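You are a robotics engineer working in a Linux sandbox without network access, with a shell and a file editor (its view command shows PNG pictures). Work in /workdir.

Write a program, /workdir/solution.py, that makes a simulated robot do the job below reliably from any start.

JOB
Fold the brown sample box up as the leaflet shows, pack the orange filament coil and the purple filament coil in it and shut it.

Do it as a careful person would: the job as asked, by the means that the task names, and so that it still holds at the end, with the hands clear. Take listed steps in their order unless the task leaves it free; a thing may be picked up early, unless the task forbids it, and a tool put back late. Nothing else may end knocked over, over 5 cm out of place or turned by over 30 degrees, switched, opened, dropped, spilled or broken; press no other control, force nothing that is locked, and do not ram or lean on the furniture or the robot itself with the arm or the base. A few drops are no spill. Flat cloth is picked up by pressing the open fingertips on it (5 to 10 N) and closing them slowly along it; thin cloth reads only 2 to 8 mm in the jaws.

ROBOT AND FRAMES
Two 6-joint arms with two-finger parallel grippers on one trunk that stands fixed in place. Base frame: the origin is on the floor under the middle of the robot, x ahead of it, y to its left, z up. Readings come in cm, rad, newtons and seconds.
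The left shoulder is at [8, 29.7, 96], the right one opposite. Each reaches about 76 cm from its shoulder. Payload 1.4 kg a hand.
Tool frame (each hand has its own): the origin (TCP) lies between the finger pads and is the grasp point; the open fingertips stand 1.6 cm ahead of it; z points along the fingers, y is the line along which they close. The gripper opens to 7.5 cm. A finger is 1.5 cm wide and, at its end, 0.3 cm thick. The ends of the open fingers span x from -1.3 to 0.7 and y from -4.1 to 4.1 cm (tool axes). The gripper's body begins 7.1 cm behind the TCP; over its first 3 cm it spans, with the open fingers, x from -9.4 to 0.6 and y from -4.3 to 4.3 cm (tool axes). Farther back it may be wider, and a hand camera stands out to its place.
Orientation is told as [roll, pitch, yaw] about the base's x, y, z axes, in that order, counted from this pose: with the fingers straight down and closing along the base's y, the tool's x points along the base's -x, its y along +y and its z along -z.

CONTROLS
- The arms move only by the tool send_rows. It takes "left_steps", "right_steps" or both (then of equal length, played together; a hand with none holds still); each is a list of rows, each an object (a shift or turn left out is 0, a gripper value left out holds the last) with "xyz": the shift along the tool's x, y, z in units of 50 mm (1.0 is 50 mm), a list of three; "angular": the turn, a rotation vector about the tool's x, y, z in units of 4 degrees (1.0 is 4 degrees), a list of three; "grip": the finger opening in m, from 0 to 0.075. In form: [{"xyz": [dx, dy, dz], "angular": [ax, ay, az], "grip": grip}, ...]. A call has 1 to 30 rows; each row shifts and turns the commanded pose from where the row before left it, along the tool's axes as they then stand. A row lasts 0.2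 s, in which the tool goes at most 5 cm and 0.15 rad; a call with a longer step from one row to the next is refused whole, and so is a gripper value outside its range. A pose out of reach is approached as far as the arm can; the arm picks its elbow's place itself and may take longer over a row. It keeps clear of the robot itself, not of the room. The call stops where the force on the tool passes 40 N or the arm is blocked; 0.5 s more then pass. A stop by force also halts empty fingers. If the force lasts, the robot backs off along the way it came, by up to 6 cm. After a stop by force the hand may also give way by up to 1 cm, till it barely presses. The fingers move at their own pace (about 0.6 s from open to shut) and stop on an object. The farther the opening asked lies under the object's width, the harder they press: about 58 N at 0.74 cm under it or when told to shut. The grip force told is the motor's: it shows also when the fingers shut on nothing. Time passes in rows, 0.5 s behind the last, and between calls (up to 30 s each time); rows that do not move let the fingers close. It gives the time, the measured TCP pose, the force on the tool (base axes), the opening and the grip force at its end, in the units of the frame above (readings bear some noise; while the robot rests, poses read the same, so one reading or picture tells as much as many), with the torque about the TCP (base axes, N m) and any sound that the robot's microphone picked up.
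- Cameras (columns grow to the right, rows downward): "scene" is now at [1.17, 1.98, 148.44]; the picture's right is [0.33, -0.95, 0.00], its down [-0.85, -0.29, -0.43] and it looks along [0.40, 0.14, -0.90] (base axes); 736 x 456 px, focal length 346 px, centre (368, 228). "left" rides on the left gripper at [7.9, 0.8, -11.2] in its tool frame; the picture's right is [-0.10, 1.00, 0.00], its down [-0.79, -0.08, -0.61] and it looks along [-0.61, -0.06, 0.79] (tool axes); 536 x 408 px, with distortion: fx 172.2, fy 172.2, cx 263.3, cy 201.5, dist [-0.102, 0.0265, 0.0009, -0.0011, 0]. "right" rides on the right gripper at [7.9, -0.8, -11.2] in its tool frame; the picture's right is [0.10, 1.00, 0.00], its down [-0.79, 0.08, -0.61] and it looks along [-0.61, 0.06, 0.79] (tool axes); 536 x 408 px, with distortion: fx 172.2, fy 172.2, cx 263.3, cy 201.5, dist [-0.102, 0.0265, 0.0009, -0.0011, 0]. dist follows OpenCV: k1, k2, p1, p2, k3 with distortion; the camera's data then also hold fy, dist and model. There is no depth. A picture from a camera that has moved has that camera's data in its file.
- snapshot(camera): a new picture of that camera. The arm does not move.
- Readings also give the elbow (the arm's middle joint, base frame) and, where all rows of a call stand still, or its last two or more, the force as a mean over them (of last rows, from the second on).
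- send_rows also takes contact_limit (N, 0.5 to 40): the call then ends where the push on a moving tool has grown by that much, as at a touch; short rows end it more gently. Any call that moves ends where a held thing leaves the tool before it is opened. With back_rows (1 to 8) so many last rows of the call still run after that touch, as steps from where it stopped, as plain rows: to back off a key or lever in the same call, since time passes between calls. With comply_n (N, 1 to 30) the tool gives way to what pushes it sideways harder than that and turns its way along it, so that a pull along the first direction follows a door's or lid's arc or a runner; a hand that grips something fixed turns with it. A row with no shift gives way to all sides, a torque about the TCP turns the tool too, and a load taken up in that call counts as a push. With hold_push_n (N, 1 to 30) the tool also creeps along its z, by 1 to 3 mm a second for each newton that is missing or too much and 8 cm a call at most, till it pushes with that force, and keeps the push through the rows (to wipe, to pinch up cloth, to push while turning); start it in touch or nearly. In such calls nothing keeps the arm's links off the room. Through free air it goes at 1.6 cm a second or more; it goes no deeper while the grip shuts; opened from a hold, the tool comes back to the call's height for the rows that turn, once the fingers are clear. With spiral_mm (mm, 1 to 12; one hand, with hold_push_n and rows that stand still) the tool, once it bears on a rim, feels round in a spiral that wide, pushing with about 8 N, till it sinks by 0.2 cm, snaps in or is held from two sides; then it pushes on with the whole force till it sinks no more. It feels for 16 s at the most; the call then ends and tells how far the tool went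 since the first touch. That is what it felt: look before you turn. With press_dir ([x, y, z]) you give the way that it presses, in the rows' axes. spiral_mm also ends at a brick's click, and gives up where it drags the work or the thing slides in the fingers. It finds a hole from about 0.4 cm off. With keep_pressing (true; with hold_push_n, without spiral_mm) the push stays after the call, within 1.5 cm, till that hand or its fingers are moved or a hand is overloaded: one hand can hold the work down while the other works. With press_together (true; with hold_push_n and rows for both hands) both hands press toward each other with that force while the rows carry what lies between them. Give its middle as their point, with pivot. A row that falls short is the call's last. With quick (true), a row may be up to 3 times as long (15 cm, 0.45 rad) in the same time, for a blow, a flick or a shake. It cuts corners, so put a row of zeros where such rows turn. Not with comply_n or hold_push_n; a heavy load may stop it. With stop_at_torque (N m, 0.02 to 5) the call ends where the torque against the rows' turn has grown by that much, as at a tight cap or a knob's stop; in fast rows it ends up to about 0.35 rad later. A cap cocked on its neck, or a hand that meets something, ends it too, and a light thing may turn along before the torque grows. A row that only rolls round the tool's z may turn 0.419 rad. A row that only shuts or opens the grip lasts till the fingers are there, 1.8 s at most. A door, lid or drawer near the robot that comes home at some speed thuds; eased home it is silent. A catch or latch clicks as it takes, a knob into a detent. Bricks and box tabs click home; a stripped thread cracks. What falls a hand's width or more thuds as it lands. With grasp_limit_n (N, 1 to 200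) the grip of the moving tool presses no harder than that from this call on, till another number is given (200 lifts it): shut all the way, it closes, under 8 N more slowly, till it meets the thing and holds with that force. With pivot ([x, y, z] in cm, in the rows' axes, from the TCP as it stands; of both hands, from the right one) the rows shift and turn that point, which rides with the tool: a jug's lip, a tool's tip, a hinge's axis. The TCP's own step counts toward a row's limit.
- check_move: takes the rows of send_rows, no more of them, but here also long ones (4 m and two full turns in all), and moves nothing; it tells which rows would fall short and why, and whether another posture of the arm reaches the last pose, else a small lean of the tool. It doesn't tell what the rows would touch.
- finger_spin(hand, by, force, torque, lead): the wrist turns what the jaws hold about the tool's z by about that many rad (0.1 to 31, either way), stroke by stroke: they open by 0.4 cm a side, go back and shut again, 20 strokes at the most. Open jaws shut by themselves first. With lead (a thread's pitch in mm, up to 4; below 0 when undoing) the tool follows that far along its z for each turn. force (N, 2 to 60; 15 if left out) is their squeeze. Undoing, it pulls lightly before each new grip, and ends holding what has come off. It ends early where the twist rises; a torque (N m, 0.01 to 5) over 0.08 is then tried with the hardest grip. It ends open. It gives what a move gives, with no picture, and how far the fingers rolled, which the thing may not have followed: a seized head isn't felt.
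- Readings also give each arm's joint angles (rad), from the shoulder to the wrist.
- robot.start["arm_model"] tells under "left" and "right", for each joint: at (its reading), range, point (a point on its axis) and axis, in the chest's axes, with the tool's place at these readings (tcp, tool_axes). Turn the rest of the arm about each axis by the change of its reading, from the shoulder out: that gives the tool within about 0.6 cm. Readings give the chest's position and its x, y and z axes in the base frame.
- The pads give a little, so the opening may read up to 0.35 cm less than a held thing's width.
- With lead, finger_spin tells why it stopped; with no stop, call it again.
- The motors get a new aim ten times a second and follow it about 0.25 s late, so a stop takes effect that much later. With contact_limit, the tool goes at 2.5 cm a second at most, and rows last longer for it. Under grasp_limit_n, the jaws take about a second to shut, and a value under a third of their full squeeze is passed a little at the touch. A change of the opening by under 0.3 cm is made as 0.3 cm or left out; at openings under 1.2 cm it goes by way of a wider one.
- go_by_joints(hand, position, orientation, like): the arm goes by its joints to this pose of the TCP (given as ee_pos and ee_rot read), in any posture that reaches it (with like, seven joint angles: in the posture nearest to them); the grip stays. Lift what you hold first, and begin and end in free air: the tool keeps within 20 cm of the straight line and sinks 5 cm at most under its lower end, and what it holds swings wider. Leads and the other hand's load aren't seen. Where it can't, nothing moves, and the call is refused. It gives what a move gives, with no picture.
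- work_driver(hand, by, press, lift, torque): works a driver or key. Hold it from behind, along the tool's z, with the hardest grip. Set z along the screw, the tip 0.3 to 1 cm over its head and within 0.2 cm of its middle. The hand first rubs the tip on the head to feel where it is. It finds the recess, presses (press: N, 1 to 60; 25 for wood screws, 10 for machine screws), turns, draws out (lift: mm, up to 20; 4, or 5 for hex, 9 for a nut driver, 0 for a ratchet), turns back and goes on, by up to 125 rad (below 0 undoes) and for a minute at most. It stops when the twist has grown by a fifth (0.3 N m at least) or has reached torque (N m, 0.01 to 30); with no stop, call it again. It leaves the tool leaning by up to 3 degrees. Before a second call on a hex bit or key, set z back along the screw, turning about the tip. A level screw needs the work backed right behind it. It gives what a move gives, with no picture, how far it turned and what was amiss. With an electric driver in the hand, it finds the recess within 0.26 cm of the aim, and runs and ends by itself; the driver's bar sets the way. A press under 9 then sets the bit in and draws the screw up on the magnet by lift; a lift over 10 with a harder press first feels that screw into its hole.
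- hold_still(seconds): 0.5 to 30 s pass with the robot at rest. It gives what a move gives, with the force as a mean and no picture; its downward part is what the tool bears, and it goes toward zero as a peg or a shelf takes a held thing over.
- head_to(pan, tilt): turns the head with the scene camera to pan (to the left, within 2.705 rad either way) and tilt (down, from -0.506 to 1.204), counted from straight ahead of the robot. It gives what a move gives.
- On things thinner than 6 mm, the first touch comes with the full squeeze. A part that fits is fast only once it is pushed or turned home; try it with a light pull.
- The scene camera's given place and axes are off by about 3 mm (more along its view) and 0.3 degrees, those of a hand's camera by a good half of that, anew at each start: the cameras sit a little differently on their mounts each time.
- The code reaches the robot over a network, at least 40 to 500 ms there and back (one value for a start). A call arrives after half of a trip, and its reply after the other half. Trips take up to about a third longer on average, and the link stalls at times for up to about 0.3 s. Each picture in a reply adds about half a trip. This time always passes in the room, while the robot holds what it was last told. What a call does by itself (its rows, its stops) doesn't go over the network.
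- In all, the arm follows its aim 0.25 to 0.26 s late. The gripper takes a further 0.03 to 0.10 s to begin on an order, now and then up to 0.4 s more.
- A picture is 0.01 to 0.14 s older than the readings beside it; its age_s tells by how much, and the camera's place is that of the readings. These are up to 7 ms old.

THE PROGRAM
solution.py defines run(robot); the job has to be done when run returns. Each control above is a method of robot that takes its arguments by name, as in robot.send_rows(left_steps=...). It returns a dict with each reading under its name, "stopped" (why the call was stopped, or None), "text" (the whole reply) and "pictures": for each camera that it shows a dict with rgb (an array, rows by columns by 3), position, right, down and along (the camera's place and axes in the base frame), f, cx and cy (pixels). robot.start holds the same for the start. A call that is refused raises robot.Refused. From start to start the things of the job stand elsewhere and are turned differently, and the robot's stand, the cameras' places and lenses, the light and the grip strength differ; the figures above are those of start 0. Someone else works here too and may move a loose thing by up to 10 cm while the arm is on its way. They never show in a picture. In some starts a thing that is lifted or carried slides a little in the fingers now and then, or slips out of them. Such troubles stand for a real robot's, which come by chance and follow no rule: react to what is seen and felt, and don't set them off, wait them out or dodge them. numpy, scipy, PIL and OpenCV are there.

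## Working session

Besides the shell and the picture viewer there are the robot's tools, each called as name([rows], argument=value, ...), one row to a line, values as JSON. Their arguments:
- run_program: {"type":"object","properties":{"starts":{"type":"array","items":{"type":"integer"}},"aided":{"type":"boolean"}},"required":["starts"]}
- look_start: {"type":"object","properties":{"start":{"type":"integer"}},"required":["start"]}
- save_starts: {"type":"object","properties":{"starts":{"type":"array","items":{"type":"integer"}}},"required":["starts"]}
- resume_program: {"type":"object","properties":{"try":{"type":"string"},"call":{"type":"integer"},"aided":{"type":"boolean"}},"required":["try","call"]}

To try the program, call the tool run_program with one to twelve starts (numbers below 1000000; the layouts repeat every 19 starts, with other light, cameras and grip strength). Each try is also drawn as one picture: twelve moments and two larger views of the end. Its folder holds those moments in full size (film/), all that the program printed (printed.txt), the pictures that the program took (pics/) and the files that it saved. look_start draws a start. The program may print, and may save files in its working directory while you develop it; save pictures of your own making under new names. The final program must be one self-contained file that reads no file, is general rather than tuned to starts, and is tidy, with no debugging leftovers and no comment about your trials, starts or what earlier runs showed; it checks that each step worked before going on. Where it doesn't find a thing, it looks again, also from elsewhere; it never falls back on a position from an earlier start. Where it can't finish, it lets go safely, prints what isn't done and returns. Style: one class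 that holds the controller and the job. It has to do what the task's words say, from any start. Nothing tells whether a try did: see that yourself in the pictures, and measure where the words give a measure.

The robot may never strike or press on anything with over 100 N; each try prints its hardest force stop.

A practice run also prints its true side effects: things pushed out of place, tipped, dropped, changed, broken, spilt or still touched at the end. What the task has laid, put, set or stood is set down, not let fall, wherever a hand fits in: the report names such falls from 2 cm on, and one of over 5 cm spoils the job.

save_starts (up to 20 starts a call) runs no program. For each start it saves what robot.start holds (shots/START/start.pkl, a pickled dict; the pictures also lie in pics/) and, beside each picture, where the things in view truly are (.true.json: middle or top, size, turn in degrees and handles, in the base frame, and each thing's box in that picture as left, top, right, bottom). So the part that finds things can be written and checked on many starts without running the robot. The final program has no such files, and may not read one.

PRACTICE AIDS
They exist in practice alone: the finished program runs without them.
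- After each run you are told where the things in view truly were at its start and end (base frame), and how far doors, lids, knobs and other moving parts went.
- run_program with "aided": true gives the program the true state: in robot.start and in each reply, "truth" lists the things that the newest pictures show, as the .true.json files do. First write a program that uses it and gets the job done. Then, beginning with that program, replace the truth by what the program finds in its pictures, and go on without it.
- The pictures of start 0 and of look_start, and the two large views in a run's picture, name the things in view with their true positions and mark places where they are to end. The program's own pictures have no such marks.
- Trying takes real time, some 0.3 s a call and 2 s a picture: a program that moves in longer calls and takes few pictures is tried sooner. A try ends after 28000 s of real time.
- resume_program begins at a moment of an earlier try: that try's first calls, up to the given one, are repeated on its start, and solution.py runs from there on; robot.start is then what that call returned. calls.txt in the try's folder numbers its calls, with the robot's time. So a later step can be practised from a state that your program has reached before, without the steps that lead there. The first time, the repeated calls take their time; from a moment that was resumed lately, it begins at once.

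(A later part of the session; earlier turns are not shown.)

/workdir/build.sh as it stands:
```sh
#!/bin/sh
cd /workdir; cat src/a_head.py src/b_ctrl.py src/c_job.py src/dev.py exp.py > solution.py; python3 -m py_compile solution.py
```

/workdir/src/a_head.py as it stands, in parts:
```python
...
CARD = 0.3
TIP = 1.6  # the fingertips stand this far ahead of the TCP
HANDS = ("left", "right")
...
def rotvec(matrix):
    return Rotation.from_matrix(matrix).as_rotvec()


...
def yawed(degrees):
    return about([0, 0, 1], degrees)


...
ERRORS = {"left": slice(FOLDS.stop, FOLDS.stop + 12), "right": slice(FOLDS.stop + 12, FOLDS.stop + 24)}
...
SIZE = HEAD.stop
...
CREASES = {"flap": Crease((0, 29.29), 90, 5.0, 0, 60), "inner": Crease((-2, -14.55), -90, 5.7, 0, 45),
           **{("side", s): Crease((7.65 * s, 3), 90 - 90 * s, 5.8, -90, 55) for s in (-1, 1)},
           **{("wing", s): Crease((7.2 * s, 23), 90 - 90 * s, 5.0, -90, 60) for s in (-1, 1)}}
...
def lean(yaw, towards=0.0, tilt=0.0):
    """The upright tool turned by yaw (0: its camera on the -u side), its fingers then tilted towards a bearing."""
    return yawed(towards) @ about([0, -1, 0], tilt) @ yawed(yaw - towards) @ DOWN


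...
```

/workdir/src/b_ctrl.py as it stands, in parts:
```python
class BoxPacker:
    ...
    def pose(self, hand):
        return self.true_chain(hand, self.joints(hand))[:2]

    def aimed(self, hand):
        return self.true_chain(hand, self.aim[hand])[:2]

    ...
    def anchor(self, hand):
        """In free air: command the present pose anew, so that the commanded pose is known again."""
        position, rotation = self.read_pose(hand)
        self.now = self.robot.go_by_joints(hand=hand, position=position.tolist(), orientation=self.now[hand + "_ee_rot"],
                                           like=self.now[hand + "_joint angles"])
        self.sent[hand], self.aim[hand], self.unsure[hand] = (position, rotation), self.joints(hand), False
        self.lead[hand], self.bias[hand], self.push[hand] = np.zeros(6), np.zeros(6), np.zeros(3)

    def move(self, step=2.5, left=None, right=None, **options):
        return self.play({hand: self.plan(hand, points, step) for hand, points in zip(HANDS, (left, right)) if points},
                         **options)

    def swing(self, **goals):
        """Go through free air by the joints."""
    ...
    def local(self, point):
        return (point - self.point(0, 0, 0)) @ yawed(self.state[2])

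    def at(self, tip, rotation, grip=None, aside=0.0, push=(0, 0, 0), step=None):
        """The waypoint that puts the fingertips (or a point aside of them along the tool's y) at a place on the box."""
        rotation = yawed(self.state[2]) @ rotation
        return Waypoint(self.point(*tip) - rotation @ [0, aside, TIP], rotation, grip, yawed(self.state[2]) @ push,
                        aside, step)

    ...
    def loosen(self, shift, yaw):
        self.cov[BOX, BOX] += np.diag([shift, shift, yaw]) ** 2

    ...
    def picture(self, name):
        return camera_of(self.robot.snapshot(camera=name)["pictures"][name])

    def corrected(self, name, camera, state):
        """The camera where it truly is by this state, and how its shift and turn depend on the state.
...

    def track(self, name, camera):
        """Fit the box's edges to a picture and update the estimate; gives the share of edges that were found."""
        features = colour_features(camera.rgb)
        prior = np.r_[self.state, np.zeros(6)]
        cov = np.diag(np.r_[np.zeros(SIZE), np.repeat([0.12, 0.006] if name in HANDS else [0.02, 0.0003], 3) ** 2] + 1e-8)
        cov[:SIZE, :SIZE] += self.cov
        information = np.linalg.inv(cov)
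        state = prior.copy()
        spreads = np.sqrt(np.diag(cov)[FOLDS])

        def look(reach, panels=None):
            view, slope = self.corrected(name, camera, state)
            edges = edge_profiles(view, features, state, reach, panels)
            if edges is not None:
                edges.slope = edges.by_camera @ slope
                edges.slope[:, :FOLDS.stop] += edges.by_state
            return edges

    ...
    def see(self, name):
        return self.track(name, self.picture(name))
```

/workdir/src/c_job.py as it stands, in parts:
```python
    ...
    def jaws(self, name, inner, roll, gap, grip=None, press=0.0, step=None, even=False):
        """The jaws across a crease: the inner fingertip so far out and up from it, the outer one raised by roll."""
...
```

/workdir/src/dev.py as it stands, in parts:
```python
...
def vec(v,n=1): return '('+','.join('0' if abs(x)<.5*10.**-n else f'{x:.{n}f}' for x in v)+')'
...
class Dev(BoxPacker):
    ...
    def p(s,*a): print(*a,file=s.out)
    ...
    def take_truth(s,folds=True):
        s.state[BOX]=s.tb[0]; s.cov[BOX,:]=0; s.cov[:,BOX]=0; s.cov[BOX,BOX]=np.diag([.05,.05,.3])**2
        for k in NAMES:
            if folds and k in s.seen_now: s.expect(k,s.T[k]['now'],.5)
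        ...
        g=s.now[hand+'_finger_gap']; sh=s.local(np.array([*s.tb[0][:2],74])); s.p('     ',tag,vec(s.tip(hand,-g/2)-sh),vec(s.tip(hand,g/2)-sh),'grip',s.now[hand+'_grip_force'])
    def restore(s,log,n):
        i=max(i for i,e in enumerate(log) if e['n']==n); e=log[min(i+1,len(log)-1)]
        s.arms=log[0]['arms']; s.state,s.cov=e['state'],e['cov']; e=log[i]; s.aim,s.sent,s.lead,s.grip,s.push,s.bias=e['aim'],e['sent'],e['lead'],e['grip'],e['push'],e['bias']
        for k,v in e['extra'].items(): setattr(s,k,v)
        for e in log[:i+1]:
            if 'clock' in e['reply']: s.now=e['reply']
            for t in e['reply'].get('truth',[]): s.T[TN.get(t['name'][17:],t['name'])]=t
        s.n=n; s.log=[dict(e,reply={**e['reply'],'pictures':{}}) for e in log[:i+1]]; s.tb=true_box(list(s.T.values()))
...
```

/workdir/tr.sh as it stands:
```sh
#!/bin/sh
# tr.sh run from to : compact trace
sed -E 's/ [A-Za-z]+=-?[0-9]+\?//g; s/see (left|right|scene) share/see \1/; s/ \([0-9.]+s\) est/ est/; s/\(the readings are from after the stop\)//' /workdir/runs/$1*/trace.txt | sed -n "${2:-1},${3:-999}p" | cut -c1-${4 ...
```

```bash
cd /workdir; ./tr.sh 015_start18 9 85 140
```

```text
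#8 see left 0.74 est  (40.6,9.7,4.5) TRUE  | box(40.6,9.7,4.5)
#9 t=18 L(-7.5,3.0,0.3) d(0.2,0.2,-0.1) F(-5,3,21) g5.4 Sn=42 | box(40.6,9.7,4.4)
      rolled (-11.7,3.2,3.7) (-7.5,3.2,0.3) grip 7.5
#10 t=21 L(-6.7,3.0,5.5) d(-0.4,0.2,-0.2) F(4,-2,-1) g7.5 Sn=14 | box(40.5,9.7,4.4)
#11 see left 0.66 est Sn=12 (40.6,9.7,4.6) TRUE Sn=14 | box(40.5,9.7,4.4)
#12 t=27 L(-7.5,3.0,0.3) d(0.1,0,-0.2) F(-6,3,21) g5.3 Sn=57 | box(40.4,9.6,4.2)
      rolled (-11.5,3.1,3.5) (-7.4,3.0,0.2) grip 8.3
#13 t=31 L(-6.7,3.0,5.5) d(-0.5,0.3,-0.1) F(3,-4,-1) g7.5 Sn=24 | box(40.3,9.7,4.2)
#14 see left 0.60 est Sn=23 (40.4,9.6,4.6) TRUE Sn=24 | box(40.3,9.7,4.2)
#15 t=34 L(-7.5,3.0,3.8) d(-0.8,0,0) F(-6,3,4) g0.2 Sn=90 | box(39.7,9.6,3.5)
      clamped (-7.9,3.0,3.8) (-7.6,2.9,3.8) grip 20.3
#16 t=36 L(-7.7,3.0,3.8) d(0,-0.2,0) F(1,-2,-2) g0.2 Sn=88 | box(40.3,16.0,0.4)
#17 t=38 L(-5.4,3.0,3.0) d(0.2,-0.3,0) F(-5,2,4) g0.2 Sn=124 | box(40.3,16.1,0.2)
      clamp rolled (-5.7,2.6,3.2) (-5.5,2.6,3.1) grip 20.1
#19 t=44 L(-4.6,3.0,7.0) d(-0.1,-0.5,0.2) F(-1,0,-2) g7.5 Sn=69 | box(39.6,16.4,-0.2)
#20 see left 0.60 est Sn=70 (39.1,16.7,0.1) TRUE Sn=69 | box(39.6,16.4,-0.2)
#21 t=50 L(-2.9,3.0,0.4) d(0,-0.6,-0.4) F(-6,1,26) g4.0 Sn=115 | box(39.6,16.4,-0.4)
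      anchored behind 4.7 roll 35 radius 2.7 (-6.8,2.8,2.3) (-3.4,2.7,0) grip 0.1
#22 t=52 L(-4.2,3.0,1.1) d(0,-0.5,-0.3) F(1,-2,21) g2.9 Sn=134 | box(39.6,16.4,-0.2)
      pressed (-6.0,2.8,1.4) (-3.4,2.8,0.2) grip 0.2
#24 t=58 L(-2.9,3.0,7.3) d(0.1,0.1,0.1) F(-1,1,-2) g7.5 Sn=77 | box(39.6,16.5,-0.2)
#25 see left 0.62 est Sn=78 (38.9,16.7,-0.1) TRUE Sn=77 | box(39.6,16.5,-0.2)
#26 t=63 L(-2.1,3.0,0.4) d(0.2,-0.1,-0.5) F(-7,2,25) g4.6 Sn=116 | box(39.6,16.4,-0.4)
      anchored behind 5.5 roll 35 radius 3.1 (-6.5,3.3,2.6) (-2.7,3.2,0) grip 0.0
#27 t=65 L(-3.7,3.0,1.2) d(0.1,-0.2,-0.4) F(1,0,22) g3.3 Sn=136 | box(39.6,16.4,-0.4)
      pressed (-5.7,3.1,1.6) (-2.8,3.1,0.1) grip 0.0
#29 t=70 L(-2.2,3.0,7.3) d(0.2,0.1,0.2) F(-1,1,-3) g7.5 Sn=80 | box(39.6,16.4,-0.4)
#30 see left 0.59 est Sn=81 (38.9,16.6,-0.2) TRUE Sn=80 | box(39.6,16.4,-0.4)
#31 t=72 L(-4.7,3.0,9.0) d(-0.6,0.4,0.1) F(4,-1,0) g7.5 Sn=80 | box(39.6,16.4,-0.4)
===== ('side', 1)
#32 t=75 L(10.4,3.0,8.9) d(-0.3,0.1,0.1) F(-7,2,-1) g7.5 Sn=80 | box(39.6,16.4,-0.4)
#33 t=76 L(6.7,3.0,4.0) d(-0.4,0.1,-0.3) F(0,0,2) g7.5 Sn=80 | box(39.6,16.4,-0.4)
#34 see left 0.51 est Sn=80 (39.3,16.6,-0.1) TRUE Sn=80 | box(39.6,16.4,-0.4)
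   TEXT stopped in row 25 (left hand): the arm was blocked (hand on something outside); CMD=MEAS
#35 t=83 L(7.1,2.4,-0.1) d(0,0,0) F(-2,0,2) g5.2 Sn=79 | box(39.1,16.5,-0.4)
      rolled (7.6,2.5,0.1) (11.4,2.7,3.7) grip 0.2
#36 t=86 L(6.7,3.0,5.5) d(-0.7,-0.2,-0.5) F(-8,2,1) g7.5 Sn=79 | box(38.9,16.6,-0.4)
#38 see left 0.56 est Sn=80 Sf=3 (38.9,16.8,0.1) TRUE Sn=79 | box(38.9,16.6,-0.4)
#39 t=93 L(7.5,3.0,0.3) d(-1.3,-0.1,-0.9) F(0,-1,22) g5.4 Sn=79 Sf=48 | box(38.6,16.6,-0.5)
      rolled (6.8,3.2,-0.4) (10.8,3.2,3.1) grip 4.4
#40 t=96 L(6.7,3.0,5.5) d(0.6,-0.4,-0.1) F(-6,1,0) g7.5 Sn=79 Sf=18 | box(38.6,16.6,-0.4)
#41 see left 0.56 est Sn=80 Sf=16 (38.1,16.9,-0.1) TRUE Sn=79 Sf=18 | box(38.6,16.6,-0.4)
#42 t=103 L(7.5,3.0,0.3) d(-1.1,-0.4,-0.9) F(3,-2,20) g5.1 Sn=79 Sf=68 | box(38.2,16.5,-0.7)
      rolled (6.6,3.0,-0.4) (10.4,3.1,2.9) grip 4.2
#43 t=107 L(6.7,3.0,5.5) d(0.4,-0.3,-0.1) F(-6,2,0) g7.5 Sn=79 Sf=32 | box(38.2,16.5,-0.7)
#44 see left 0.54 est Sn=80 Sf=28 (37.6,16.9,-0.4) TRUE Sn=79 Sf=32 | box(38.2,16.5,-0.7)
#45 t=110 L(7.5,3.0,3.5) d(0.6,-0.2,0.6) F(6,-1,6) g0.6 Sn=78 Sf=76 | box(37.0,16.9,-1.6)
      clamped (8.5,2.8,4.1) (9.2,2.8,4.2) grip 16.4
#46 t=112 L(5.5,3.0,2.8) d(-0.8,0.2,0.5) F(-1,1,5) g0.2 Sn=78 Sf=124 | box(37.6,16.9,-0.7)
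      clamp rolled (4.8,3.3,3.3) (5.0,3.3,3.5) grip 50.0
#48 t=118 L(4.6,3.0,7.0) d(-0.1,0.3,-0.1) F(0,0,-3) g7.5 Sn=78 Sf=69 | box(38.9,16.6,-0.4)
#49 see left 0.56 est Sn=80 Sf=68 (38.6,16.7,-0.5) TRUE Sn=78 Sf=69 | box(38.9,16.6,-0.4)
#50 t=124 L(3.1,3.0,0.4) d(-0.9,0.5,-0.7) F(8,2,15) g3.9 Sn=78 Sf=116 | box(38.3,16.6,-0.7)
      anchored behind 4.5 roll 35 radius 2.6 (2.5,3.6,-0.3) (5.8,3.7,1.8) grip 0.0
#51 t=126 L(4.4,3.0,1.1) d(-0.8,0.4,-0.7) F(2,1,19) g2.8 Sn=78 Sf=135 | box(38.1,16.6,-0.7)
      pressed (2.7,3.5,-0.2) (5.3,3.5,0.9) grip 2.5
#53 t=132 L(3.1,3.0,7.3) d(0.1,-0.1,0) F(-1,-1,-1) g7.5 Sn=78 Sf=77 | box(38.1,16.6,-0.7)
#54 see left 0.51 est Sn=79 Sf=76 (37.7,16.8,-0.6) TRUE Sn=78 Sf=77 | box(38.1,16.6,-0.7)
#55 t=137 L(2.4,3.0,0.4) d(-1.1,0.1,-0.7) F(6,1,18) g4.5 Sn=78 Sf=126 | box(38.1,16.6,-0.7)
      anchored behind 5.3 roll 35 radius 3.0 (0.9,3.3,-0.2) (4.8,3.4,2.1) grip 0.1
#56 t=139 L(3.8,3.0,1.2) d(-0.8,0,-0.7) F(2,1,17) g3.2 Sn=78 Sf=141 EfF=-12 EfB=-12 | box(37.6,16.6,-1.1)
      pressed (1.7,3.2,-0.2) (4.6,3.2,1.2) grip 4.4
#58 t=145 L(2.4,3.0,7.3) d(0.2,-0.4,0.1) F(0,-1,-2) g7.5 Sn=78 Sf=82 | box(37.6,16.5,-1.1)
#59 see left 0.54 est Sn=79 Sf=81 (37.2,16.9,-0.5) TRUE Sn=78 Sf=82 | box(37.6,16.5,-1.1)
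#60 t=146 L(4.7,3.0,9.0) d(0.5,-0.4,0.1) F(-5,1,-1) g7.5 Sn=78 Sf=82 | box(37.6,16.5,-1.1)
===== inner
#61 t=152 L(-2.0,-17.3,8.9) d(-0.2,0.6,0.1) F(-6,6,-2) g7.5 Sn=78 Sf=82 | box(37.6,16.5,-1.1)
#62 t=153 L(-2.0,-13.6,4.0) d(-0.1,0.4,-0.3) F(-1,0,1) g7.5 Sn=78 Sf=82 | box(37.6,16.5,-1.1)
#63 see left 0.66 est Sn=79 Sf=81 (37.3,16.4,-0.5) TRUE Sn=78 Sf=82 | box(37.6,16.5,-1.1)
   TEXT stopped in row 14 (left hand): the held thing left the tool; CMD=MEAS
#64 t=157 L(-1.4,-14.9,0.5) d(0,0,0) F(-2,3,0) g5.3 Sn=78 Sf=82 | box(37.6,16.6,-0.5)
      rolled (-1.7,-20.6,0.5) (-1.7,-15.3,0.5) grip 0.4
#65 t=161 L(-2.0,-13.6,5.5) d(0,0.3,-0.2) F(-6,6,-0) g7.5 Sn=78 Sf=82 | box(37.5,17.0,-0.9)
#67 see left 0.69 est top=4 inner=3 Sn=79 Sf=82 (37.1,16.7,-0.7) TRUE Sn=78 Sf=82 | box(37.5,17.0,-0.9)
   TEXT stopped in row 15 (left hand): the force on the tool passed its limit at 40 N ; CMD=MEAS
#68 t=166 L(-1.7,-14.7,0.5) d(0,0,0) F(0,0,4) g5.5 Sn=78 Sf=82 | box(37.6,17.1,-0.7)
      rolled (-2.2,-20.8,0.3) (-2.2,-15.3,0.5) grip 5.3
```

```bash
cd /workdir; ./tr.sh 015_start37 1 200 140 | sed -n '/side., 1/,/inner/p' | head -40; echo; grep -B2 -A1 "TEXT" runs/015_start12/trace.txt | cut -c1-130
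```

```text
===== ('side', 1)
#42 t=104 L(10.4,3.0,8.9) d(-0.4,0.2,0.1) F(-9,2,0) g7.5 Sn=80 | box(39.2,16.5,0.4)
#43 t=105 L(6.7,3.0,4.0) d(-0.4,0.2,-0.3) F(0,-1,1) g7.5 Sn=80 | box(39.2,16.5,0.4)
#44 see left 0.51 est Sn=80 (39.0,16.8,-0.1) TRUE Sn=80 | box(39.2,16.5,0.4)
#45 t=111 L(7.5,3.0,0.3) d(-1.1,-0.6,-1.0) F(2,0,18) g5.1 Sn=79 | box(38.6,16.5,0.4)
      rolled (7.0,2.8,-0.4) (10.8,2.9,2.9) grip 0.0
#46 t=115 L(6.7,3.0,5.5) d(0.4,-0.3,-0.1) F(-7,2,1) g7.5 Sn=79 | box(38.6,16.5,0.2)
#47 see left 0.57 est Sn=80 (38.1,17.1,0.1) TRUE Sn=79 | box(38.6,16.5,0.2)
#48 t=121 L(7.5,3.0,0.3) d(-1.1,-0.3,-0.9) F(0,-1,20) g5.1 Sn=79 | box(38.3,16.5,0.4)
      rolled (6.6,3.3,-0.4) (10.4,3.4,3.0) grip 0.0
#49 t=125 L(6.7,3.0,5.5) d(0.4,-0.3,-0.1) F(-7,2,0) g7.5 Sn=79 | box(38.3,16.5,0.4)
#50 see left 0.56 est Sn=80 (37.6,17.1,-0.1) TRUE Sn=79 | box(38.3,16.5,0.4)
#51 t=131 L(7.5,3.0,0.3) d(-1.2,-0.1,-0.9) F(1,-1,20) g5.1 Sn=79 | box(37.8,16.5,-0.2)
      rolled (6.3,3.5,-0.4) (10.2,3.6,3.0) grip 0.1
#52 t=134 L(6.7,3.0,5.5) d(0.4,-0.2,0) F(-7,2,0) g7.5 Sn=79 | box(37.8,16.5,-0.2)
#53 see left 0.59 est Sn=80 (37.1,17.2,-0.6) TRUE Sn=79 | box(37.8,16.5,-0.2)
#54 t=140 L(7.5,3.0,0.3) d(-1.2,-0.1,-0.9) F(2,0,20) g5.1 Sn=79 | box(37.2,16.4,-0.4)
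      rolled (6.5,3.7,-0.4) (10.3,3.7,3.0) grip 0.0
#55 t=144 L(6.7,3.0,5.5) d(0.4,-0.2,0) F(-7,2,0) g7.5 Sn=79 | box(37.2,16.4,-0.4)
#56 see left 0.55 est Sn=79 (36.5,17.1,-0.7) TRUE Sn=79 | box(37.2,16.4,-0.4)
#57 t=150 L(7.5,3.0,0.3) d(-1.1,0,-0.9) F(1,0,20) g5.0 Sn=79 | box(36.7,16.4,-0.7)
      rolled (6.5,3.8,-0.3) (10.3,3.9,3.0) grip 0.0
#58 t=154 L(6.7,3.0,5.5) d(0.3,-0.3,0) F(-5,1,1) g7.5 Sn=79 | box(36.7,16.4,-0.7)
#59 see left 0.56 est Sn=79 (36.1,17.0,-0.9) TRUE Sn=79 | box(36.7,16.4,-0.7)
#60 t=160 L(7.5,3.0,0.3) d(-1.1,-0.2,-0.9) F(2,-1,19) g5.1 Sn=79 | box(36.3,16.3,-0.9)
      rolled (6.5,3.6,-0.3) (10.3,3.7,3.0) grip 0.1
#61 t=164 L(6.7,3.0,5.5) d(0.3,-0.3,0) F(-6,1,1) g7.5 Sn=79 | box(36.2,16.3,-0.7)
#62 see left 0.56 est Sn=79 (35.7,17.0,-1.0) TRUE Sn=79 | box(36.2,16.3,-0.7)
#63 t=170 L(7.5,3.0,0.3) d(-1.2,-0.2,-0.9) F(1,-1,20) g5.1 Sn=79 | box(35.7,16.3,-0.7)
      rolled (6.6,3.5,-0.3) (10.4,3.6,3.1) grip 0.0
#64 t=174 L(6.7,3.0,5.5) d(0.3,-0.4,-0.1) F(-6,2,0) g7.5 Sn=79 | box(35.7,16.3,-0.7)
#65 see left 0.60 est Sn=79 (35.2,16.9,-1.2) TRUE Sn=79 | box(35.7,16.3,-0.7)
#66 t=180 L(7.5,3.0,0.3) d(-1.1,-0.1,-0.8) F(1,0,19) g5.0 Sn=79 | box(35.2,16.3,-1.4)
      rolled (6.7,3.5,-0.3) (10.4,3.6,3.1) grip 0.0
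#67 t=184 L(6.7,3.0,5.5) d(0.3,-0.4,0.1) F(-6,1,-1) g7.5 Sn=79 | box(35.2,16.3,-1.6)
#68 see left 0.55 est Sn=79 (34.7,16.9,-1.6) TRUE Sn=79 | box(35.2,16.3,-1.6)
#69 t=190 L(7.5,3.0,0.3) d(-1.2,-0.2,-0.8) F(0,0,22) g5.0 Sn=79 | box(34.7,16.3,-1.8)
      rolled (6.6,3.5,-0.2) (10.3,3.5,3.1) grip 0.1
#70 t=194 L(6.7,3.0,5.5) d(0.3,-0.4,0) F(-5,2,0) g7.5 Sn=79 | box(34.7,16.3,-1.8)
#71 see left 0.53 est Sn=79 (34.2,16.9,-2.1) TRUE Sn=79 | box(34.7,16.3,-1.8)

#7 t=13 L(-6.6,3.0,4.0) d(-0.7,0.6,-0.3) F(0,0,2) g7.5  | box(36.4,14.1,-4.9)
#8 see left share 0.69 (0.1s) est  (36.4,14.1,-4.9) TRUE  | box(36.4,14.1,-4.9)
   TEXT stopped in row 11 (left hand): the force on the tool passed its limit at 40 N (the readings are from after the stop); CMD=
#9 t=16 L(-7.4,3.4,0.5) d(0,0,0) F(0,-1,1) g7.0  | box(36.5,14.1,-4.5)
--
#10 t=20 L(-6.7,3.0,5.5) d(-0.5,0.3,-0.3) F(4,-1,0) g7.5  | box(36.5,14.2,-4.7)
#12 see left share 0.72 (0.2s) est Sn=4 (36.4,14.2,-4.9) TRUE  | box(36.5,14.2,-4.7)
   TEXT stopped in row 21 (left hand): the force on the tool passed its limit at 40 N (the readings are from after the stop); CMD=
#13 t=26 L(-8.0,3.3,0.6) d(0,0,0) F(3,-1,1) g5.3  | box(36.2,14.1,-5.2)
--
#14 t=30 L(-6.7,3.0,5.5) d(0.2,0.2,0) F(4,-1,-2) g7.5  | box(36.6,14.1,-5.1)
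#16 see left share 0.68 (0.2s) est Sn=5 (36.5,14.2,-5.1) TRUE  | box(36.6,14.1,-5.1)
   TEXT stopped in row 12 (left hand): the force on the tool passed its limit at 40 N (the readings are from after the stop); CMD=
#17 t=34 L(-7.7,3.0,0.5) d(0,0,0) F(-2,-1,4) g7.0  | box(36.5,14.1,-5.2)
--
#25 t=58 L(-6.7,3.0,5.5) d(-0.3,0.4,0) F(3,-1,-1) g7.5 Sn=20 | box(35.5,14.2,-5.8)
#26 see left share 0.71 (0.1s) est Sn=18 (35.7,14.2,-5.9) TRUE Sn=20 | box(35.5,14.2,-5.8)
   TEXT stopped in row 13 (left hand): the force on the tool passed its limit at 40 N (the readings are from after the stop); CMD=
#27 t=61 L(-7.5,3.5,0.6) d(0,0,0) F(-1,0,2) g6.7 Sn=20 | box(35.3,14.2,-6.0)
--
#72 t=176 L(2.9,3.0,0.4) d(-0.9,0.4,-0.4) F(6,2,16) g4.2 Sn=80 Sf=124 | box(40.4,15.7,-0.7)
      anchored behind 4.8 roll 35 radius 2.7 (1.7,3.4,0) (5.3,3.5,2.2) grip 0.0
   TEXT stopped in row 6 (left hand): the arm was blocked (hand on something outside); CMD=MEAS
#73 t=179 L(4.6,3.3,1.4) d(0,0,0) F(2,-2,2) g2.9 Sn=80 Sf=134 | box(40.4,15.7,-0.9)
--
#102 t=256 L(-2.0,-11.1,0.7) d(0,0,0.3) F(-4,4,25) g2.4 inner=150 Sn=80 Sf=82 | box(41.0,14.7,-0.9)
      pressed (-2.3,-12.5,1.3) (-2.3,-10.2,0.7) grip 14.4
   TEXT stopped in row 2 (left hand): the force on the tool passed its limit at 40 N (the readings are from after the stop); CMD=M
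#104 t=260 L(-1.8,-7.3,0.1) d(0,0,0) F(1,0,3) g3.3 top=5 inner=146 Sn=80 Sf=82 | box(41.0,14.9,-1.1)
```

```bash
cd /workdir; python3 - <<'E'
s=open('/workdir/src/b_ctrl.py').read()
s=s.replace('''    def track(self, name, camera):''','''    def track(self, name, camera, slack=1):''')
s=s.replace("np.repeat([0.12, 0.006] if name in HANDS else [0.02, 0.0003], 3) ** 2]","np.repeat([0.12 * slack, 0.006 * slack] if name in HANDS else [0.02, 0.0003], 3) ** 2]")
open('/workdir/src/b_ctrl.py','w').write(s)
s=open('/workdir/src/dev.py').read()
s=s.replace('''    def restore(s,log,n):''','''    def probe(s,tag,hand='left'):
        """true tool pose by one picture, estimate untouched"""
        keep=s.state.copy(),s.cov.copy(); s.loosen(.5,1); s.cov[ERRORS[hand],:]=0; s.cov[:,ERRORS[hand]]=0
        cam=s.picture(hand); model=s.corrected(hand,cam,np.r_[s.state,np.zeros(6)])[0]; p,R=s.pose(hand)
        sh=BoxPacker.track(s,hand,cam,8); c=s.fit[0]; D=c.axes@model.axes.T; R2=D@R; p2=c.position+D@(p-model.position)
        st=s.state; s.state=s.fit[1][:SIZE]; g=s.now[hand+'_finger_gap']
        tips=[s.local(p2+R2@[0,a*g/2,TIP]) for a in(-1,1)]; Y=yawed(s.state[2])
        s.state,s.cov=keep
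        s.p(f"      probe {tag} sh {sh:.2f} rot-model{vec(np.degrees(rotvec(D))@Y)} rot-aim{vec(np.degrees(rotvec(R2@s.aimed(hand)[1].T))@Y)} tips{vec(tips[0],2)}{vec(tips[1],2)} grip {s.now[hand+'_grip_force']} T{vec(np.array(s.now[hand+'_wrist_torque'])@Y,2)}")
    def restore(s,log,n):''')
open('/workdir/src/dev.py','w').write(s)
E
cat > exp.py <<'E'
def calib(d):
    d.take_truth()
    for k in range(2):
        d.swing(left=d.at((-3,12+3*k,10-4*k),lean(-10-40*k,-30,15+20*k),0))
        d.see('left')
def experiment(d):
    d.swing(right=d.at((-8,-45,22),lean(0),0)) if d.take_truth() is None else 0
    calib(d)
    for name in (('side',1),('side',-1),'inner'):
        d.p('=====',name)
        d.swing(left=d.jaws(name,(-1,9),-2,7.5)); d.move(left=[d.jaws(name,(-1,4),-2,7.5)]); d.look()
        out=CREASES[name].width
        for roll in (-6,-3,0):
            d.move(left=[d.jaws(name,(-1,1.5),roll,7.5)]); d.probe(f'hover {roll}')
            w=max(CARD,-7.5*np.sin(np.radians(roll)))
            d.move(left=[d.jaws(name,(-1,w),roll,7.5,step=.7),d.jaws(name,(-1,w),roll,7.5,press=4,even=True)]+2*[d.jaws(name,(-.4,w),roll,out+.5,press=4,even=True,step=99)]+[d.jaws(name,(-.4,w),roll,out+.5,press=15,even=True)])
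            d.probe('pressed')
            d.move(left=[d.jaws(name,(-.4+.3*k,w),roll,out+.5-.3*k,press=15,even=True,step=99) for k in (1,1,2,2)])
            d.probe('closed')
            d.move(left=[d.jaws(name,(-.4,w),roll,out+.5),d.jaws(name,(-1,4),-2,7.5)])
            if d.unsure['left']: d.anchor('left')
            d.loosen(.4,.8); d.look()
        d.move(left=[d.jaws(name,(-1,9),-2,7.5)])
E
./build.sh
```

```text
(no output)
```

run_program(starts=[37,12], aided=true)

```text
start 37: the program ran to its end; ended at 109 s after 89 calls; force stops 0; side effects: none; picture: runs/016_start37/film.png
truly, at the start (base frame, cm): brown sample box middle [40.6, 9.7, 74.1], turned 4.0 degrees; orange filament coil middle [24.6, -18.2, 74.8], turned -127.0 degrees; brown sample box inside top [40.6, 9.9, 74.3], turned 4.0 degrees; purple filament coil middle [56.6, -15.0, 74.8], turned 155.0 degrees; brown sample box lid flap middle [38.2, 41.3, 74.1], turned to 0.0 degrees (shut 90.0, open 0.0); brown sample box left lid wing middle [29.5, 30.9, 74.1], turned to 0.0 degrees (shut 90.0, open 0.0); brown sample box lid middle [38.9, 31.3, 74.1], turned to 0.0 degrees (shut 90.0, open 0.0); brown sample box right lid wing middle [48.3, 32.4, 74.1], turned to 0.0 degrees (shut 90.0, open 0.0); leaflet middle [61.8, 34.1, 87.3], turned -86.0 degrees; brown sample box back wall middle [39.8, 20.8, 74.1], turned to -0.0 degrees (shut 90.0, open 0.0); third computer middle [11.5, 81.0, 82.6], turned 150.0 degrees; brown sample box left back ear middle [29.3, 19.6, 74.1], turned to 0.0 degrees (shut 90.0, open 0.0); brown sample box right back ear middle [50.3, 21.3, 74.1], turned to 0.0 degrees (shut 90.0, open 0.0)
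truly, at the end (base frame, cm): brown sample box middle [40.8, 9.4, 74.2], turned 5.0 degrees; orange filament coil middle [24.6, -18.2, 74.8], turned -127.0 degrees; brown sample box inside top [40.7, 9.6, 74.3], turned 5.0 degrees; purple filament coil middle [56.6, -15.0, 74.8], turned 155.0 degrees; brown sample box inner wall middle [42.2, -8.0, 74.2], turned to 0.4 degrees (shut 90.0, open 0.0); brown sample box wall top middle [42.0, -4.8, 74.2], turned to -0.2 degrees (shut 90.0, open 0.0); brown sample box front wall middle [41.7, -1.6, 74.2], turned to -0.0 degrees (shut 90.0, open 0.0); brown sample box left front ear middle [31.1, -2.2, 74.2], turned to 0.3 degrees (shut 90.0, open 0.0); brown sample box right front ear middle [52.2, -0.4, 74.2], turned to 0.9 degrees (shut 90.0, open 0.0); brown sample box left side middle [30.2, 8.5, 74.2], turned to 0.4 degrees (shut 90.0, open 0.0); brown sample box right side middle [51.3, 10.3, 74.2], turned to 0.1 degrees (shut 90.0, open 0.0); brown sample box back wall middle [39.8, 20.5, 74.1], turned to 0.0 degrees (shut 90.0, open 0.0); brown sample box left back ear middle [29.3, 19.3, 74.2], turned to 0.5 degrees (shut 90.0, open 0.0); brown sample box right back ear middle [50.4, 21.0, 74.2], turned to 0.8 degrees (shut 90.0, open 0.0); brown sample box lid middle [38.9, 31.0, 74.1], turned to -0.0 degrees (shut 90.0, open 0.0); brown sample box left lid wing middle [29.5, 30.5, 74.2], turned to 0.1 degrees (shut 90.0, open 0.0)
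truly, parts that move: brown sample box lid flap turns from 90 (shut) to 0 (open) degrees: 0 at the start, 0 to 0 on the way, 0 at the end; brown sample box left lid wing turns from 90 (shut) to 0 (open) degrees: 0 at the start, 0 to 0.2 on the way, 0.1 at the end; brown sample box lid turns from 90 (shut) to 0 (open) degrees: 0 at the start, -0.9 to 0 on the way, -0 at the end; brown sample box right lid wing turns from 90 (shut) to 0 (open) degrees: 0 at the start, 0 to 0 on the way, 0 at the end; brown sample box back wall turns from 90 (shut) to 0 (open) degrees: -0 at the start, -0 to 0.7 on the way, 0 at the end; brown sample box left back ear turns from 90 (shut) to 0 (open) degrees: 0 at the start, 0 to 0.5 on the way, 0.5 at the end; brown sample box right back ear turns from 90 (shut) to 0 (open) degrees: 0 at the start, 0 to 1 on the way, 0.8 at the end; brown sample box inner wall turns from 90 (shut) to 0 (open) degrees: -0 at the start, -0 to 0.4 on the way, 0.4 at the end

start 12: the program ran to its end; ended at 101 s after 90 calls; force stops 1, the hardest at 40 N; side effects: none; picture: runs/016_start12/film.png
truly, at the start (base frame, cm): brown sample box middle [36.4, 14.1, 74.2], turned -5.0 degrees; orange filament coil middle [32.3, -21.4, 74.8], turned 78.0 degrees; brown sample box inside top [36.4, 14.3, 74.3], turned -5.0 degrees; purple filament coil middle [61.8, -16.3, 74.8], turned -154.0 degrees; brown sample box left side middle [25.9, 15.0, 74.2], turned to -0.0 degrees (shut 90.0, open 0.0); brown sample box left front ear middle [25.0, 4.3, 74.2], turned to 0.0 degrees (shut 90.0, open 0.0); brown sample box front wall middle [35.5, 3.1, 74.2], turned to 0.0 degrees (shut 90.0, open 0.0); brown sample box wall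 top middle [35.2, -0.1, 74.2], turned to -0.0 degrees (shut 90.0, open 0.0); brown sample box inner wall middle [35.0, -3.3, 74.2], turned to -0.0 degrees (shut 90.0, open 0.0); brown sample box left back ear middle [26.8, 25.7, 74.2], turned to -0.0 degrees (shut 90.0, open 0.0); brown sample box back wall middle [37.3, 25.2, 74.2], turned to -0.1 degrees (shut 90.0, open 0.0); brown sample box right side middle [46.9, 13.3, 74.2], turned to -0.0 degrees (shut 90.0, open 0.0); brown sample box right front ear middle [46.0, 2.5, 74.2], turned to 0.0 degrees (shut 90.0, open 0.0); brown sample box right back ear middle [47.8, 24.0, 74.2], turned to -0.0 degrees (shut 90.0, open 0.0); brown sample box lid middle [38.2, 35.7, 74.2], turned to 0.0 degrees (shut 90.0, open 0.0); brown sample box left lid wing middle [28.8, 36.8, 74.2], turned to -0.0 degrees (shut 90.0, open 0.0)
truly, at the end (base frame, cm): brown sample box middle [36.5, 14.6, 74.2], turned -5.0 degrees; orange filament coil middle [32.3, -21.4, 74.8], turned 78.0 degrees; brown sample box inside top [36.5, 14.7, 74.3], turned -5.0 degrees; purple filament coil middle [61.8, -16.3, 74.8], turned -154.0 degrees; brown sample box inner wall middle [35.0, -2.9, 74.2], turned to 0.1 degrees (shut 90.0, open 0.0); brown sample box wall top middle [35.3, 0.3, 74.1], turned to 0.3 degrees (shut 90.0, open 0.0); brown sample box front wall middle [35.6, 3.5, 74.2], turned to -0.5 degrees (shut 90.0, open 0.0); brown sample box left front ear middle [25.1, 4.7, 74.2], turned to 0.8 degrees (shut 90.0, open 0.0); brown sample box right front ear middle [46.1, 2.9, 74.2], turned to 0.3 degrees (shut 90.0, open 0.0); brown sample box left side middle [26.0, 15.5, 74.2], turned to 0.1 degrees (shut 90.0, open 0.0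); brown sample box right side middle [47.0, 13.7, 74.2], turned to 0.2 degrees (shut 90.0, open 0.0); brown sample box back wall middle [37.5, 25.6, 74.1], turned to 0.1 degrees (shut 90.0, open 0.0); brown sample box left back ear middle [26.9, 26.2, 74.2], turned to 1.0 degrees (shut 90.0, open 0.0); brown sample box right back ear middle [47.9, 24.4, 74.2], turned to 0.4 degrees (shut 90.0, open 0.0); brown sample box lid middle [38.4, 36.1, 74.1], turned to -0.0 degrees (shut 90.0, open 0.0); brown sample box left lid wing middle [29.0, 37.3, 74.2], turned to 0.1 degrees (shut 90.0, open 0.0)
truly, parts that move: brown sample box left side turns from 90 (shut) to 0 (open) degrees: -0 at the start, -0.1 to 0.1 on the way, 0.1 at the end; brown sample box left front ear turns from 90 (shut) to 0 (open) degrees: 0 at the start, 0 to 1.3 on the way, 0.8 at the end; brown sample box front wall turns from 90 (shut) to 0 (open) degrees: 0 at the start, -1 to 0.3 on the way, -0.5 at the end; brown sample box wall top turns from 90 (shut) to 0 (open) degrees: -0 at the start, -0.1 to 0.8 on the way, 0.3 at the end; brown sample box inner wall turns from 90 (shut) to 0 (open) degrees: -0 at the start, -0 to 0.8 on the way, 0.1 at the end; brown sample box left back ear turns from 90 (shut) to 0 (open) degrees: -0 at the start, -0 to 1.7 on the way, 1 at the end; brown sample box back wall turns from 90 (shut) to 0 (open) degrees: -0.1 at the start, -0.1 to 0.1 on the way, 0.1 at the end; brown sample box right side turns from 90 (shut) to 0 (open) degrees: -0 at the start, -0.1 to 0.6 on the way, 0.2 at the end
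```

```bash
cd /workdir; for r in 016_start37 016_start12; do grep -E "probe|=====|TEXT|Error" runs/$r/trace.txt | sed 's/ *probe //; s/rot-//g; s/ sh / /' | cut -c1-125; done
```

```text
===== ('side', 1)
hover -6 0.58 model(0.2,-1.0,0.3) aim(0.2,-1.8,-0.5) tips(7.19,2.76,3.66)(14.62,2.69,3.13) grip 0.0 T(0.05,-0.38,0.05)
pressed 0.59 model(0.4,-0.3,0.1) aim(-1.2,-0.8,-1.2) tips(7.63,2.07,0.84)(13.82,1.92,0.27) grip 0.0 T(0.08,-0.54,0.01)
closed 0.60 model(0.4,-0.3,0.1) aim(-0.9,-0.2,-1.3) tips(7.91,2.04,0.81)(13.76,1.89,0.22) grip 0.1 T(0.15,-0.56,0.05)
hover -3 0.61 model(0.3,-0.1,-0.1) aim(0.6,-1.2,0.6) tips(6.75,2.89,1.57)(14.25,2.97,1.33) grip 0.0 T(0.08,0.02,-0.05)
pressed 0.58 model(0.3,-0.5,0.1) aim(-0.8,-1.1,0.7) tips(7.40,2.57,0.42)(13.69,2.65,0.21) grip 0.1 T(0.16,0.51,0.08)
closed 0.62 model(0.4,-0.4,0.1) aim(-0.3,-0.2,0.8) tips(7.86,2.53,0.41)(13.57,2.61,0.13) grip 0.1 T(0.11,-0.48,0.10)
hover 0 0.65 model(0,0.3,0) aim(0.7,0.4,1.1) tips(6.23,3.49,0.83)(13.68,3.64,0.78) grip 0.0 T(-0.02,0.06,-0.05)
pressed 0.59 model(0.5,-0.4,0.2) aim(0.7,-0.2,1.1) tips(6.94,3.39,0.39)(13.23,3.51,0.41) grip 2.3 T(0.06,0.24,-0.10)
closed 0.62 model(0.5,-0.5,0.2) aim(0.9,0.3,1.3) tips(7.39,3.31,0.47)(13.02,3.45,0.44) grip 0.0 T(0.10,-0.59,0)
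===== ('side', -1)
hover -6 0.61 model(0.5,0.6,0.2) aim(1.3,1.0,1.2) tips(-14.52,3.45,0.62)(-7.04,3.59,1.27) grip 0.1 T(0,0.08,-0.11)
pressed 0.63 model(0.4,-0.6,0.1) aim(0.1,0.2,1.2) tips(-13.73,2.96,0.14)(-7.50,3.08,0.77) grip 0.1 T(-0.01,0.53,-0.04)
closed 0.65 model(0.5,-0.6,0.2) aim(-0.1,1.0,1.3) tips(-13.73,2.98,0.10)(-8.17,3.11,0.59) grip 0.2 T(0,0.57,-0.05)
hover -3 0.66 model(0.5,0.8,-0.2) aim(1.0,1.5,-0.6) tips(-14.90,3.87,0.96)(-7.39,3.77,1.15) grip 0.1 T(-0.02,0.09,0.04)
pressed 0.68 model(0.6,-0.6,-0.2) aim(-0.1,0.2,-0.7) tips(-13.90,3.29,0.05)(-7.62,3.21,0.35) grip 0.1 T(0.13,0.41,0.04)
closed 0.67 model(0.6,-0.7,0) aim(0,0,-0.7) tips(-13.41,3.31,0)(-7.66,3.23,0.30) grip 3.1 T(0.08,0.22,-0.18)
hover 0 0.69 model(0.9,0.3,-0.2) aim(1.0,1.0,-1.1) tips(-14.57,3.43,1.34)(-7.09,3.29,1.21) grip 0.0 T(0.08,-0.03,0.06)
pressed 0.63 model(0.6,-0.4,-0.2) aim(-1.2,-1.0,-1.4) tips(-13.18,2.48,0.33)(-6.75,2.32,0.45) grip 7.0 T(0.05,-0.63,0.03)
closed 0.67 model(0.6,-0.3,-0.3) aim(-1.6,-1.1,-1.5) tips(-13.14,2.46,0.34)(-7.43,2.31,0.45) grip 14.4 T(0.09,-0.50,-0.17)
===== inner
hover -6 0.69 model(0.1,-0.2,0) aim(0.5,-0.3,0.6) tips(-3.69,-18.21,2.23)(-4.41,-10.84,3.44) grip 0.0 T(-0.04,0.06,-0.06)
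pressed 0.66 model(0.9,0.2,0.2) aim(1.3,-1.1,1.2) tips(-3.66,-17.14,0.32)(-4.35,-11.14,1.45) grip 0.0 T(-0.37,0.02,-0.03)
closed 0.67 model(0.8,0.1,0.2) aim(0.7,-0.9,1.1) tips(-3.69,-17.10,0.33)(-4.30,-11.77,1.27) grip 0.1 T(-0.43,0.07,-0.06)
hover -3 0.72 model(0.4,-0.2,0) aim(0.6,-0.7,0.8) tips(-3.69,-17.81,3.31)(-4.50,-10.42,4.36) grip 0.0 T(-0.02,0.03,-0.08)
pressed 0.65 model(0.8,0.2,0.1) aim(0.9,-1.6,1.2) tips(-3.39,-17.00,0.36)(-4.16,-10.98,1.34) grip 0.0 T(-0.39,-0.06,-0.04)
closed 0.61 model(1.2,0.7,0.2) aim(1.0,-1.1,1.0) tips(-3.46,-16.96,0.10)(-4.15,-11.61,0.99) grip 0.0 T(-0.39,0.06,-0.11)
hover 0 0.58 model(0.6,-0.3,0.1) aim(-1.1,-1.0,-0.1) tips(-1.91,-21.25,2.38)(-1.94,-13.75,2.04) grip 0.1 T(0.03,0.03,0.11)
pressed 0.56 model(-0.1,-0.1,0.1) aim(-1.2,-1.3,-0.6) tips(-1.60,-20.70,0.70)(-1.56,-14.55,0.42) grip 0.0 T(0.46,0.07,0.07)
closed 0.49 model(-0.1,-0.2,0) aim(0.1,-1.4,-0.9) tips(-1.68,-20.04,0.55)(-1.62,-14.54,0.40) grip 0.1 T(0.41,0.09,0.01)
===== ('side', 1)
hover -6 0.67 model(0.3,-0.3,-0.4) aim(0,0.2,-1.4) tips(6.52,2.75,1.45)(13.97,2.55,0.65) grip 0.1 T(0.01,-0.06,0.09)
pressed 0.63 model(0.8,-0.1,-0.4) aim(-0.2,-0.3,-1.5) tips(7.39,2.46,1.06)(13.58,2.28,0.45) grip 0.1 T(0.15,-0.52,0.04)
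closed 0.60 model(0.7,-0.1,-0.4) aim(0,0,-1.6) tips(7.77,2.54,1.02)(13.62,2.36,0.41) grip 0.0 T(0.10,-0.57,0.03)
hover -3 0.75 model(0.3,0,0) aim(1.1,-0.5,0.8) tips(6.66,2.88,1.32)(14.15,3.00,1.01) grip 0.0 T(0.03,0.04,-0.07)
pressed 0.70 model(0.6,-0.5,-0.2) aim(0.9,-1.2,0.8) tips(7.18,2.84,0.64)(13.48,2.93,0.45) grip 1.2 T(0.19,0.61,0.16)
   TEXT stopped in row 3 (left hand): the force on the tool passed its limit at 40 N (the readings are from after the stop); 
closed 0.66 model(0.4,0,-0.1) aim(0.4,0,-0.1) tips(7.67,2.86,0.62)(13.45,2.93,0.39) grip 4.5 T(-0.01,0.18,0.02)
hover 0 0.71 model(0.1,0.4,0.1) aim(1.0,1.9,0.7) tips(5.53,3.61,1.22)(12.97,3.72,0.95) grip 0.1 T(-0.03,0.08,-0.06)
pressed 0.69 model(0.6,-0.5,0.1) aim(0.6,-0.4,1.3) tips(7.04,3.30,0.62)(13.35,3.44,0.67) grip 2.3 T(0.07,0.38,0.01)
closed 0.66 model(0.6,-0.4,0.2) aim(0.8,0.2,1.3) tips(7.59,3.25,0.67)(13.20,3.38,0.65) grip 0.1 T(0.05,-0.59,0.03)
===== ('side', -1)
hover -6 0.67 model(0.3,0.4,0) aim(1.5,1.5,1.1) tips(-14.69,3.58,0.66)(-7.27,3.70,1.24) grip 0.1 T(0.01,0.13,-0.03)
pressed 0.67 model(0.3,-0.4,-0.1) aim(0.6,0.9,1.2) tips(-13.96,3.26,0.22)(-7.68,3.38,0.79) grip 0.1 T(-0.01,0.68,-0.05)
closed 0.67 model(0.4,-0.3,-0.1) aim(0.2,1.1,1.2) tips(-13.92,3.20,0.20)(-8.32,3.32,0.68) grip 0.0 T(0.01,0.49,-0.08)
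hover -3 0.71 model(0,0.3,-0.1) aim(-0.3,1.0,-1.1) tips(-14.53,3.09,0.94)(-7.04,2.95,1.20) grip 0.0 T(-0.02,0.12,-0.09)
pressed 0.66 model(0.3,-0.3,0) aim(0,0.5,-0.6) tips(-13.51,3.04,0.16)(-7.17,2.98,0.43) grip 1.2 T(0.09,0.43,-0.05)
closed 0.64 model(0.4,-0.3,0.2) aim(0,0.3,0) tips(-13.30,3.06,0.16)(-7.50,3.05,0.43) grip 7.5 T(0.03,0.10,-0.21)
hover 0 0.71 model(0.3,0.2,0) aim(-0.2,0.7,-1.2) tips(-14.16,2.82,1.39)(-6.67,2.67,1.31) grip 0.1 T(0.09,0.07,0.07)
pressed 0.71 model(0.3,-0.2,0) aim(-1.0,-0.4,-1.4) tips(-13.31,2.48,0.41)(-7.04,2.34,0.45) grip 0.0 T(0.16,0.24,0.05)
closed 0.67 model(0.4,-0.3,0.1) aim(-1.1,-0.3,-1.3) tips(-13.32,2.53,0.39)(-7.58,2.41,0.42) grip 1.7 T(0.23,0.45,-0.12)
===== inner
hover -6 0.65 model(0.4,-0.3,0.1) aim(1.1,-0.5,0.9) tips(-1.87,-20.56,0.32)(-1.99,-13.12,1.24) grip 0.0 T(-0.07,-0.01,-0.06)
pressed 0.66 model(0.5,-0.2,0.1) aim(0.8,-1.0,1.1) tips(-1.79,-20.16,0.10)(-1.91,-14.04,0.83) grip 0.0 T(-0.45,0.09,-0.03)
closed 0.63 model(0.4,-0.3,0.1) aim(0.2,-1.0,1.1) tips(-1.72,-20.18,0.11)(-1.83,-14.75,0.70) grip 0.0 T(-0.54,0,-0.04)
hover -3 0.67 model(0.4,-0.4,0.1) aim(0.1,-0.3,-1.0) tips(-2.33,-20.78,0.88)(-2.20,-13.30,1.29) grip 0.1 T(-0.01,0.16,0.07)
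pressed 0.62 model(0.2,-0.3,0) aim(-0.6,-0.9,-1.2) tips(-2.00,-20.50,0.05)(-1.88,-14.28,0.31) grip 1.7 T(-0.20,0.12,0.05)
closed 0.58 model(0.1,-0.5,-0.1) aim(-0.2,-0.9,-1.3) tips(-1.94,-20.43,0.09)(-1.81,-14.85,0.36) grip 0.1 T(-0.43,-0.09,-0.06)
hover 0 0.64 model(0.6,-0.4,0.2) aim(0.5,0.4,-0.8) tips(-2.59,-20.84,1.24)(-2.48,-13.35,1.31) grip 0.0 T(0.06,0.02,0.11)
pressed 0.61 model(0,-0.4,0.2) aim(0.1,-1.2,-0.9) tips(-1.99,-20.48,0.33)(-1.89,-14.17,0.34) grip 6.0 T(0.59,0.05,0.01)
closed 0.36 model(2.4,1.5,-0.1) aim(2.9,0.8,-1.3) tips(-1.97,-20.31,-0.57)(-1.85,-14.70,-0.28) grip 0.1 T(-0.49,-0.04,-0.04)
```

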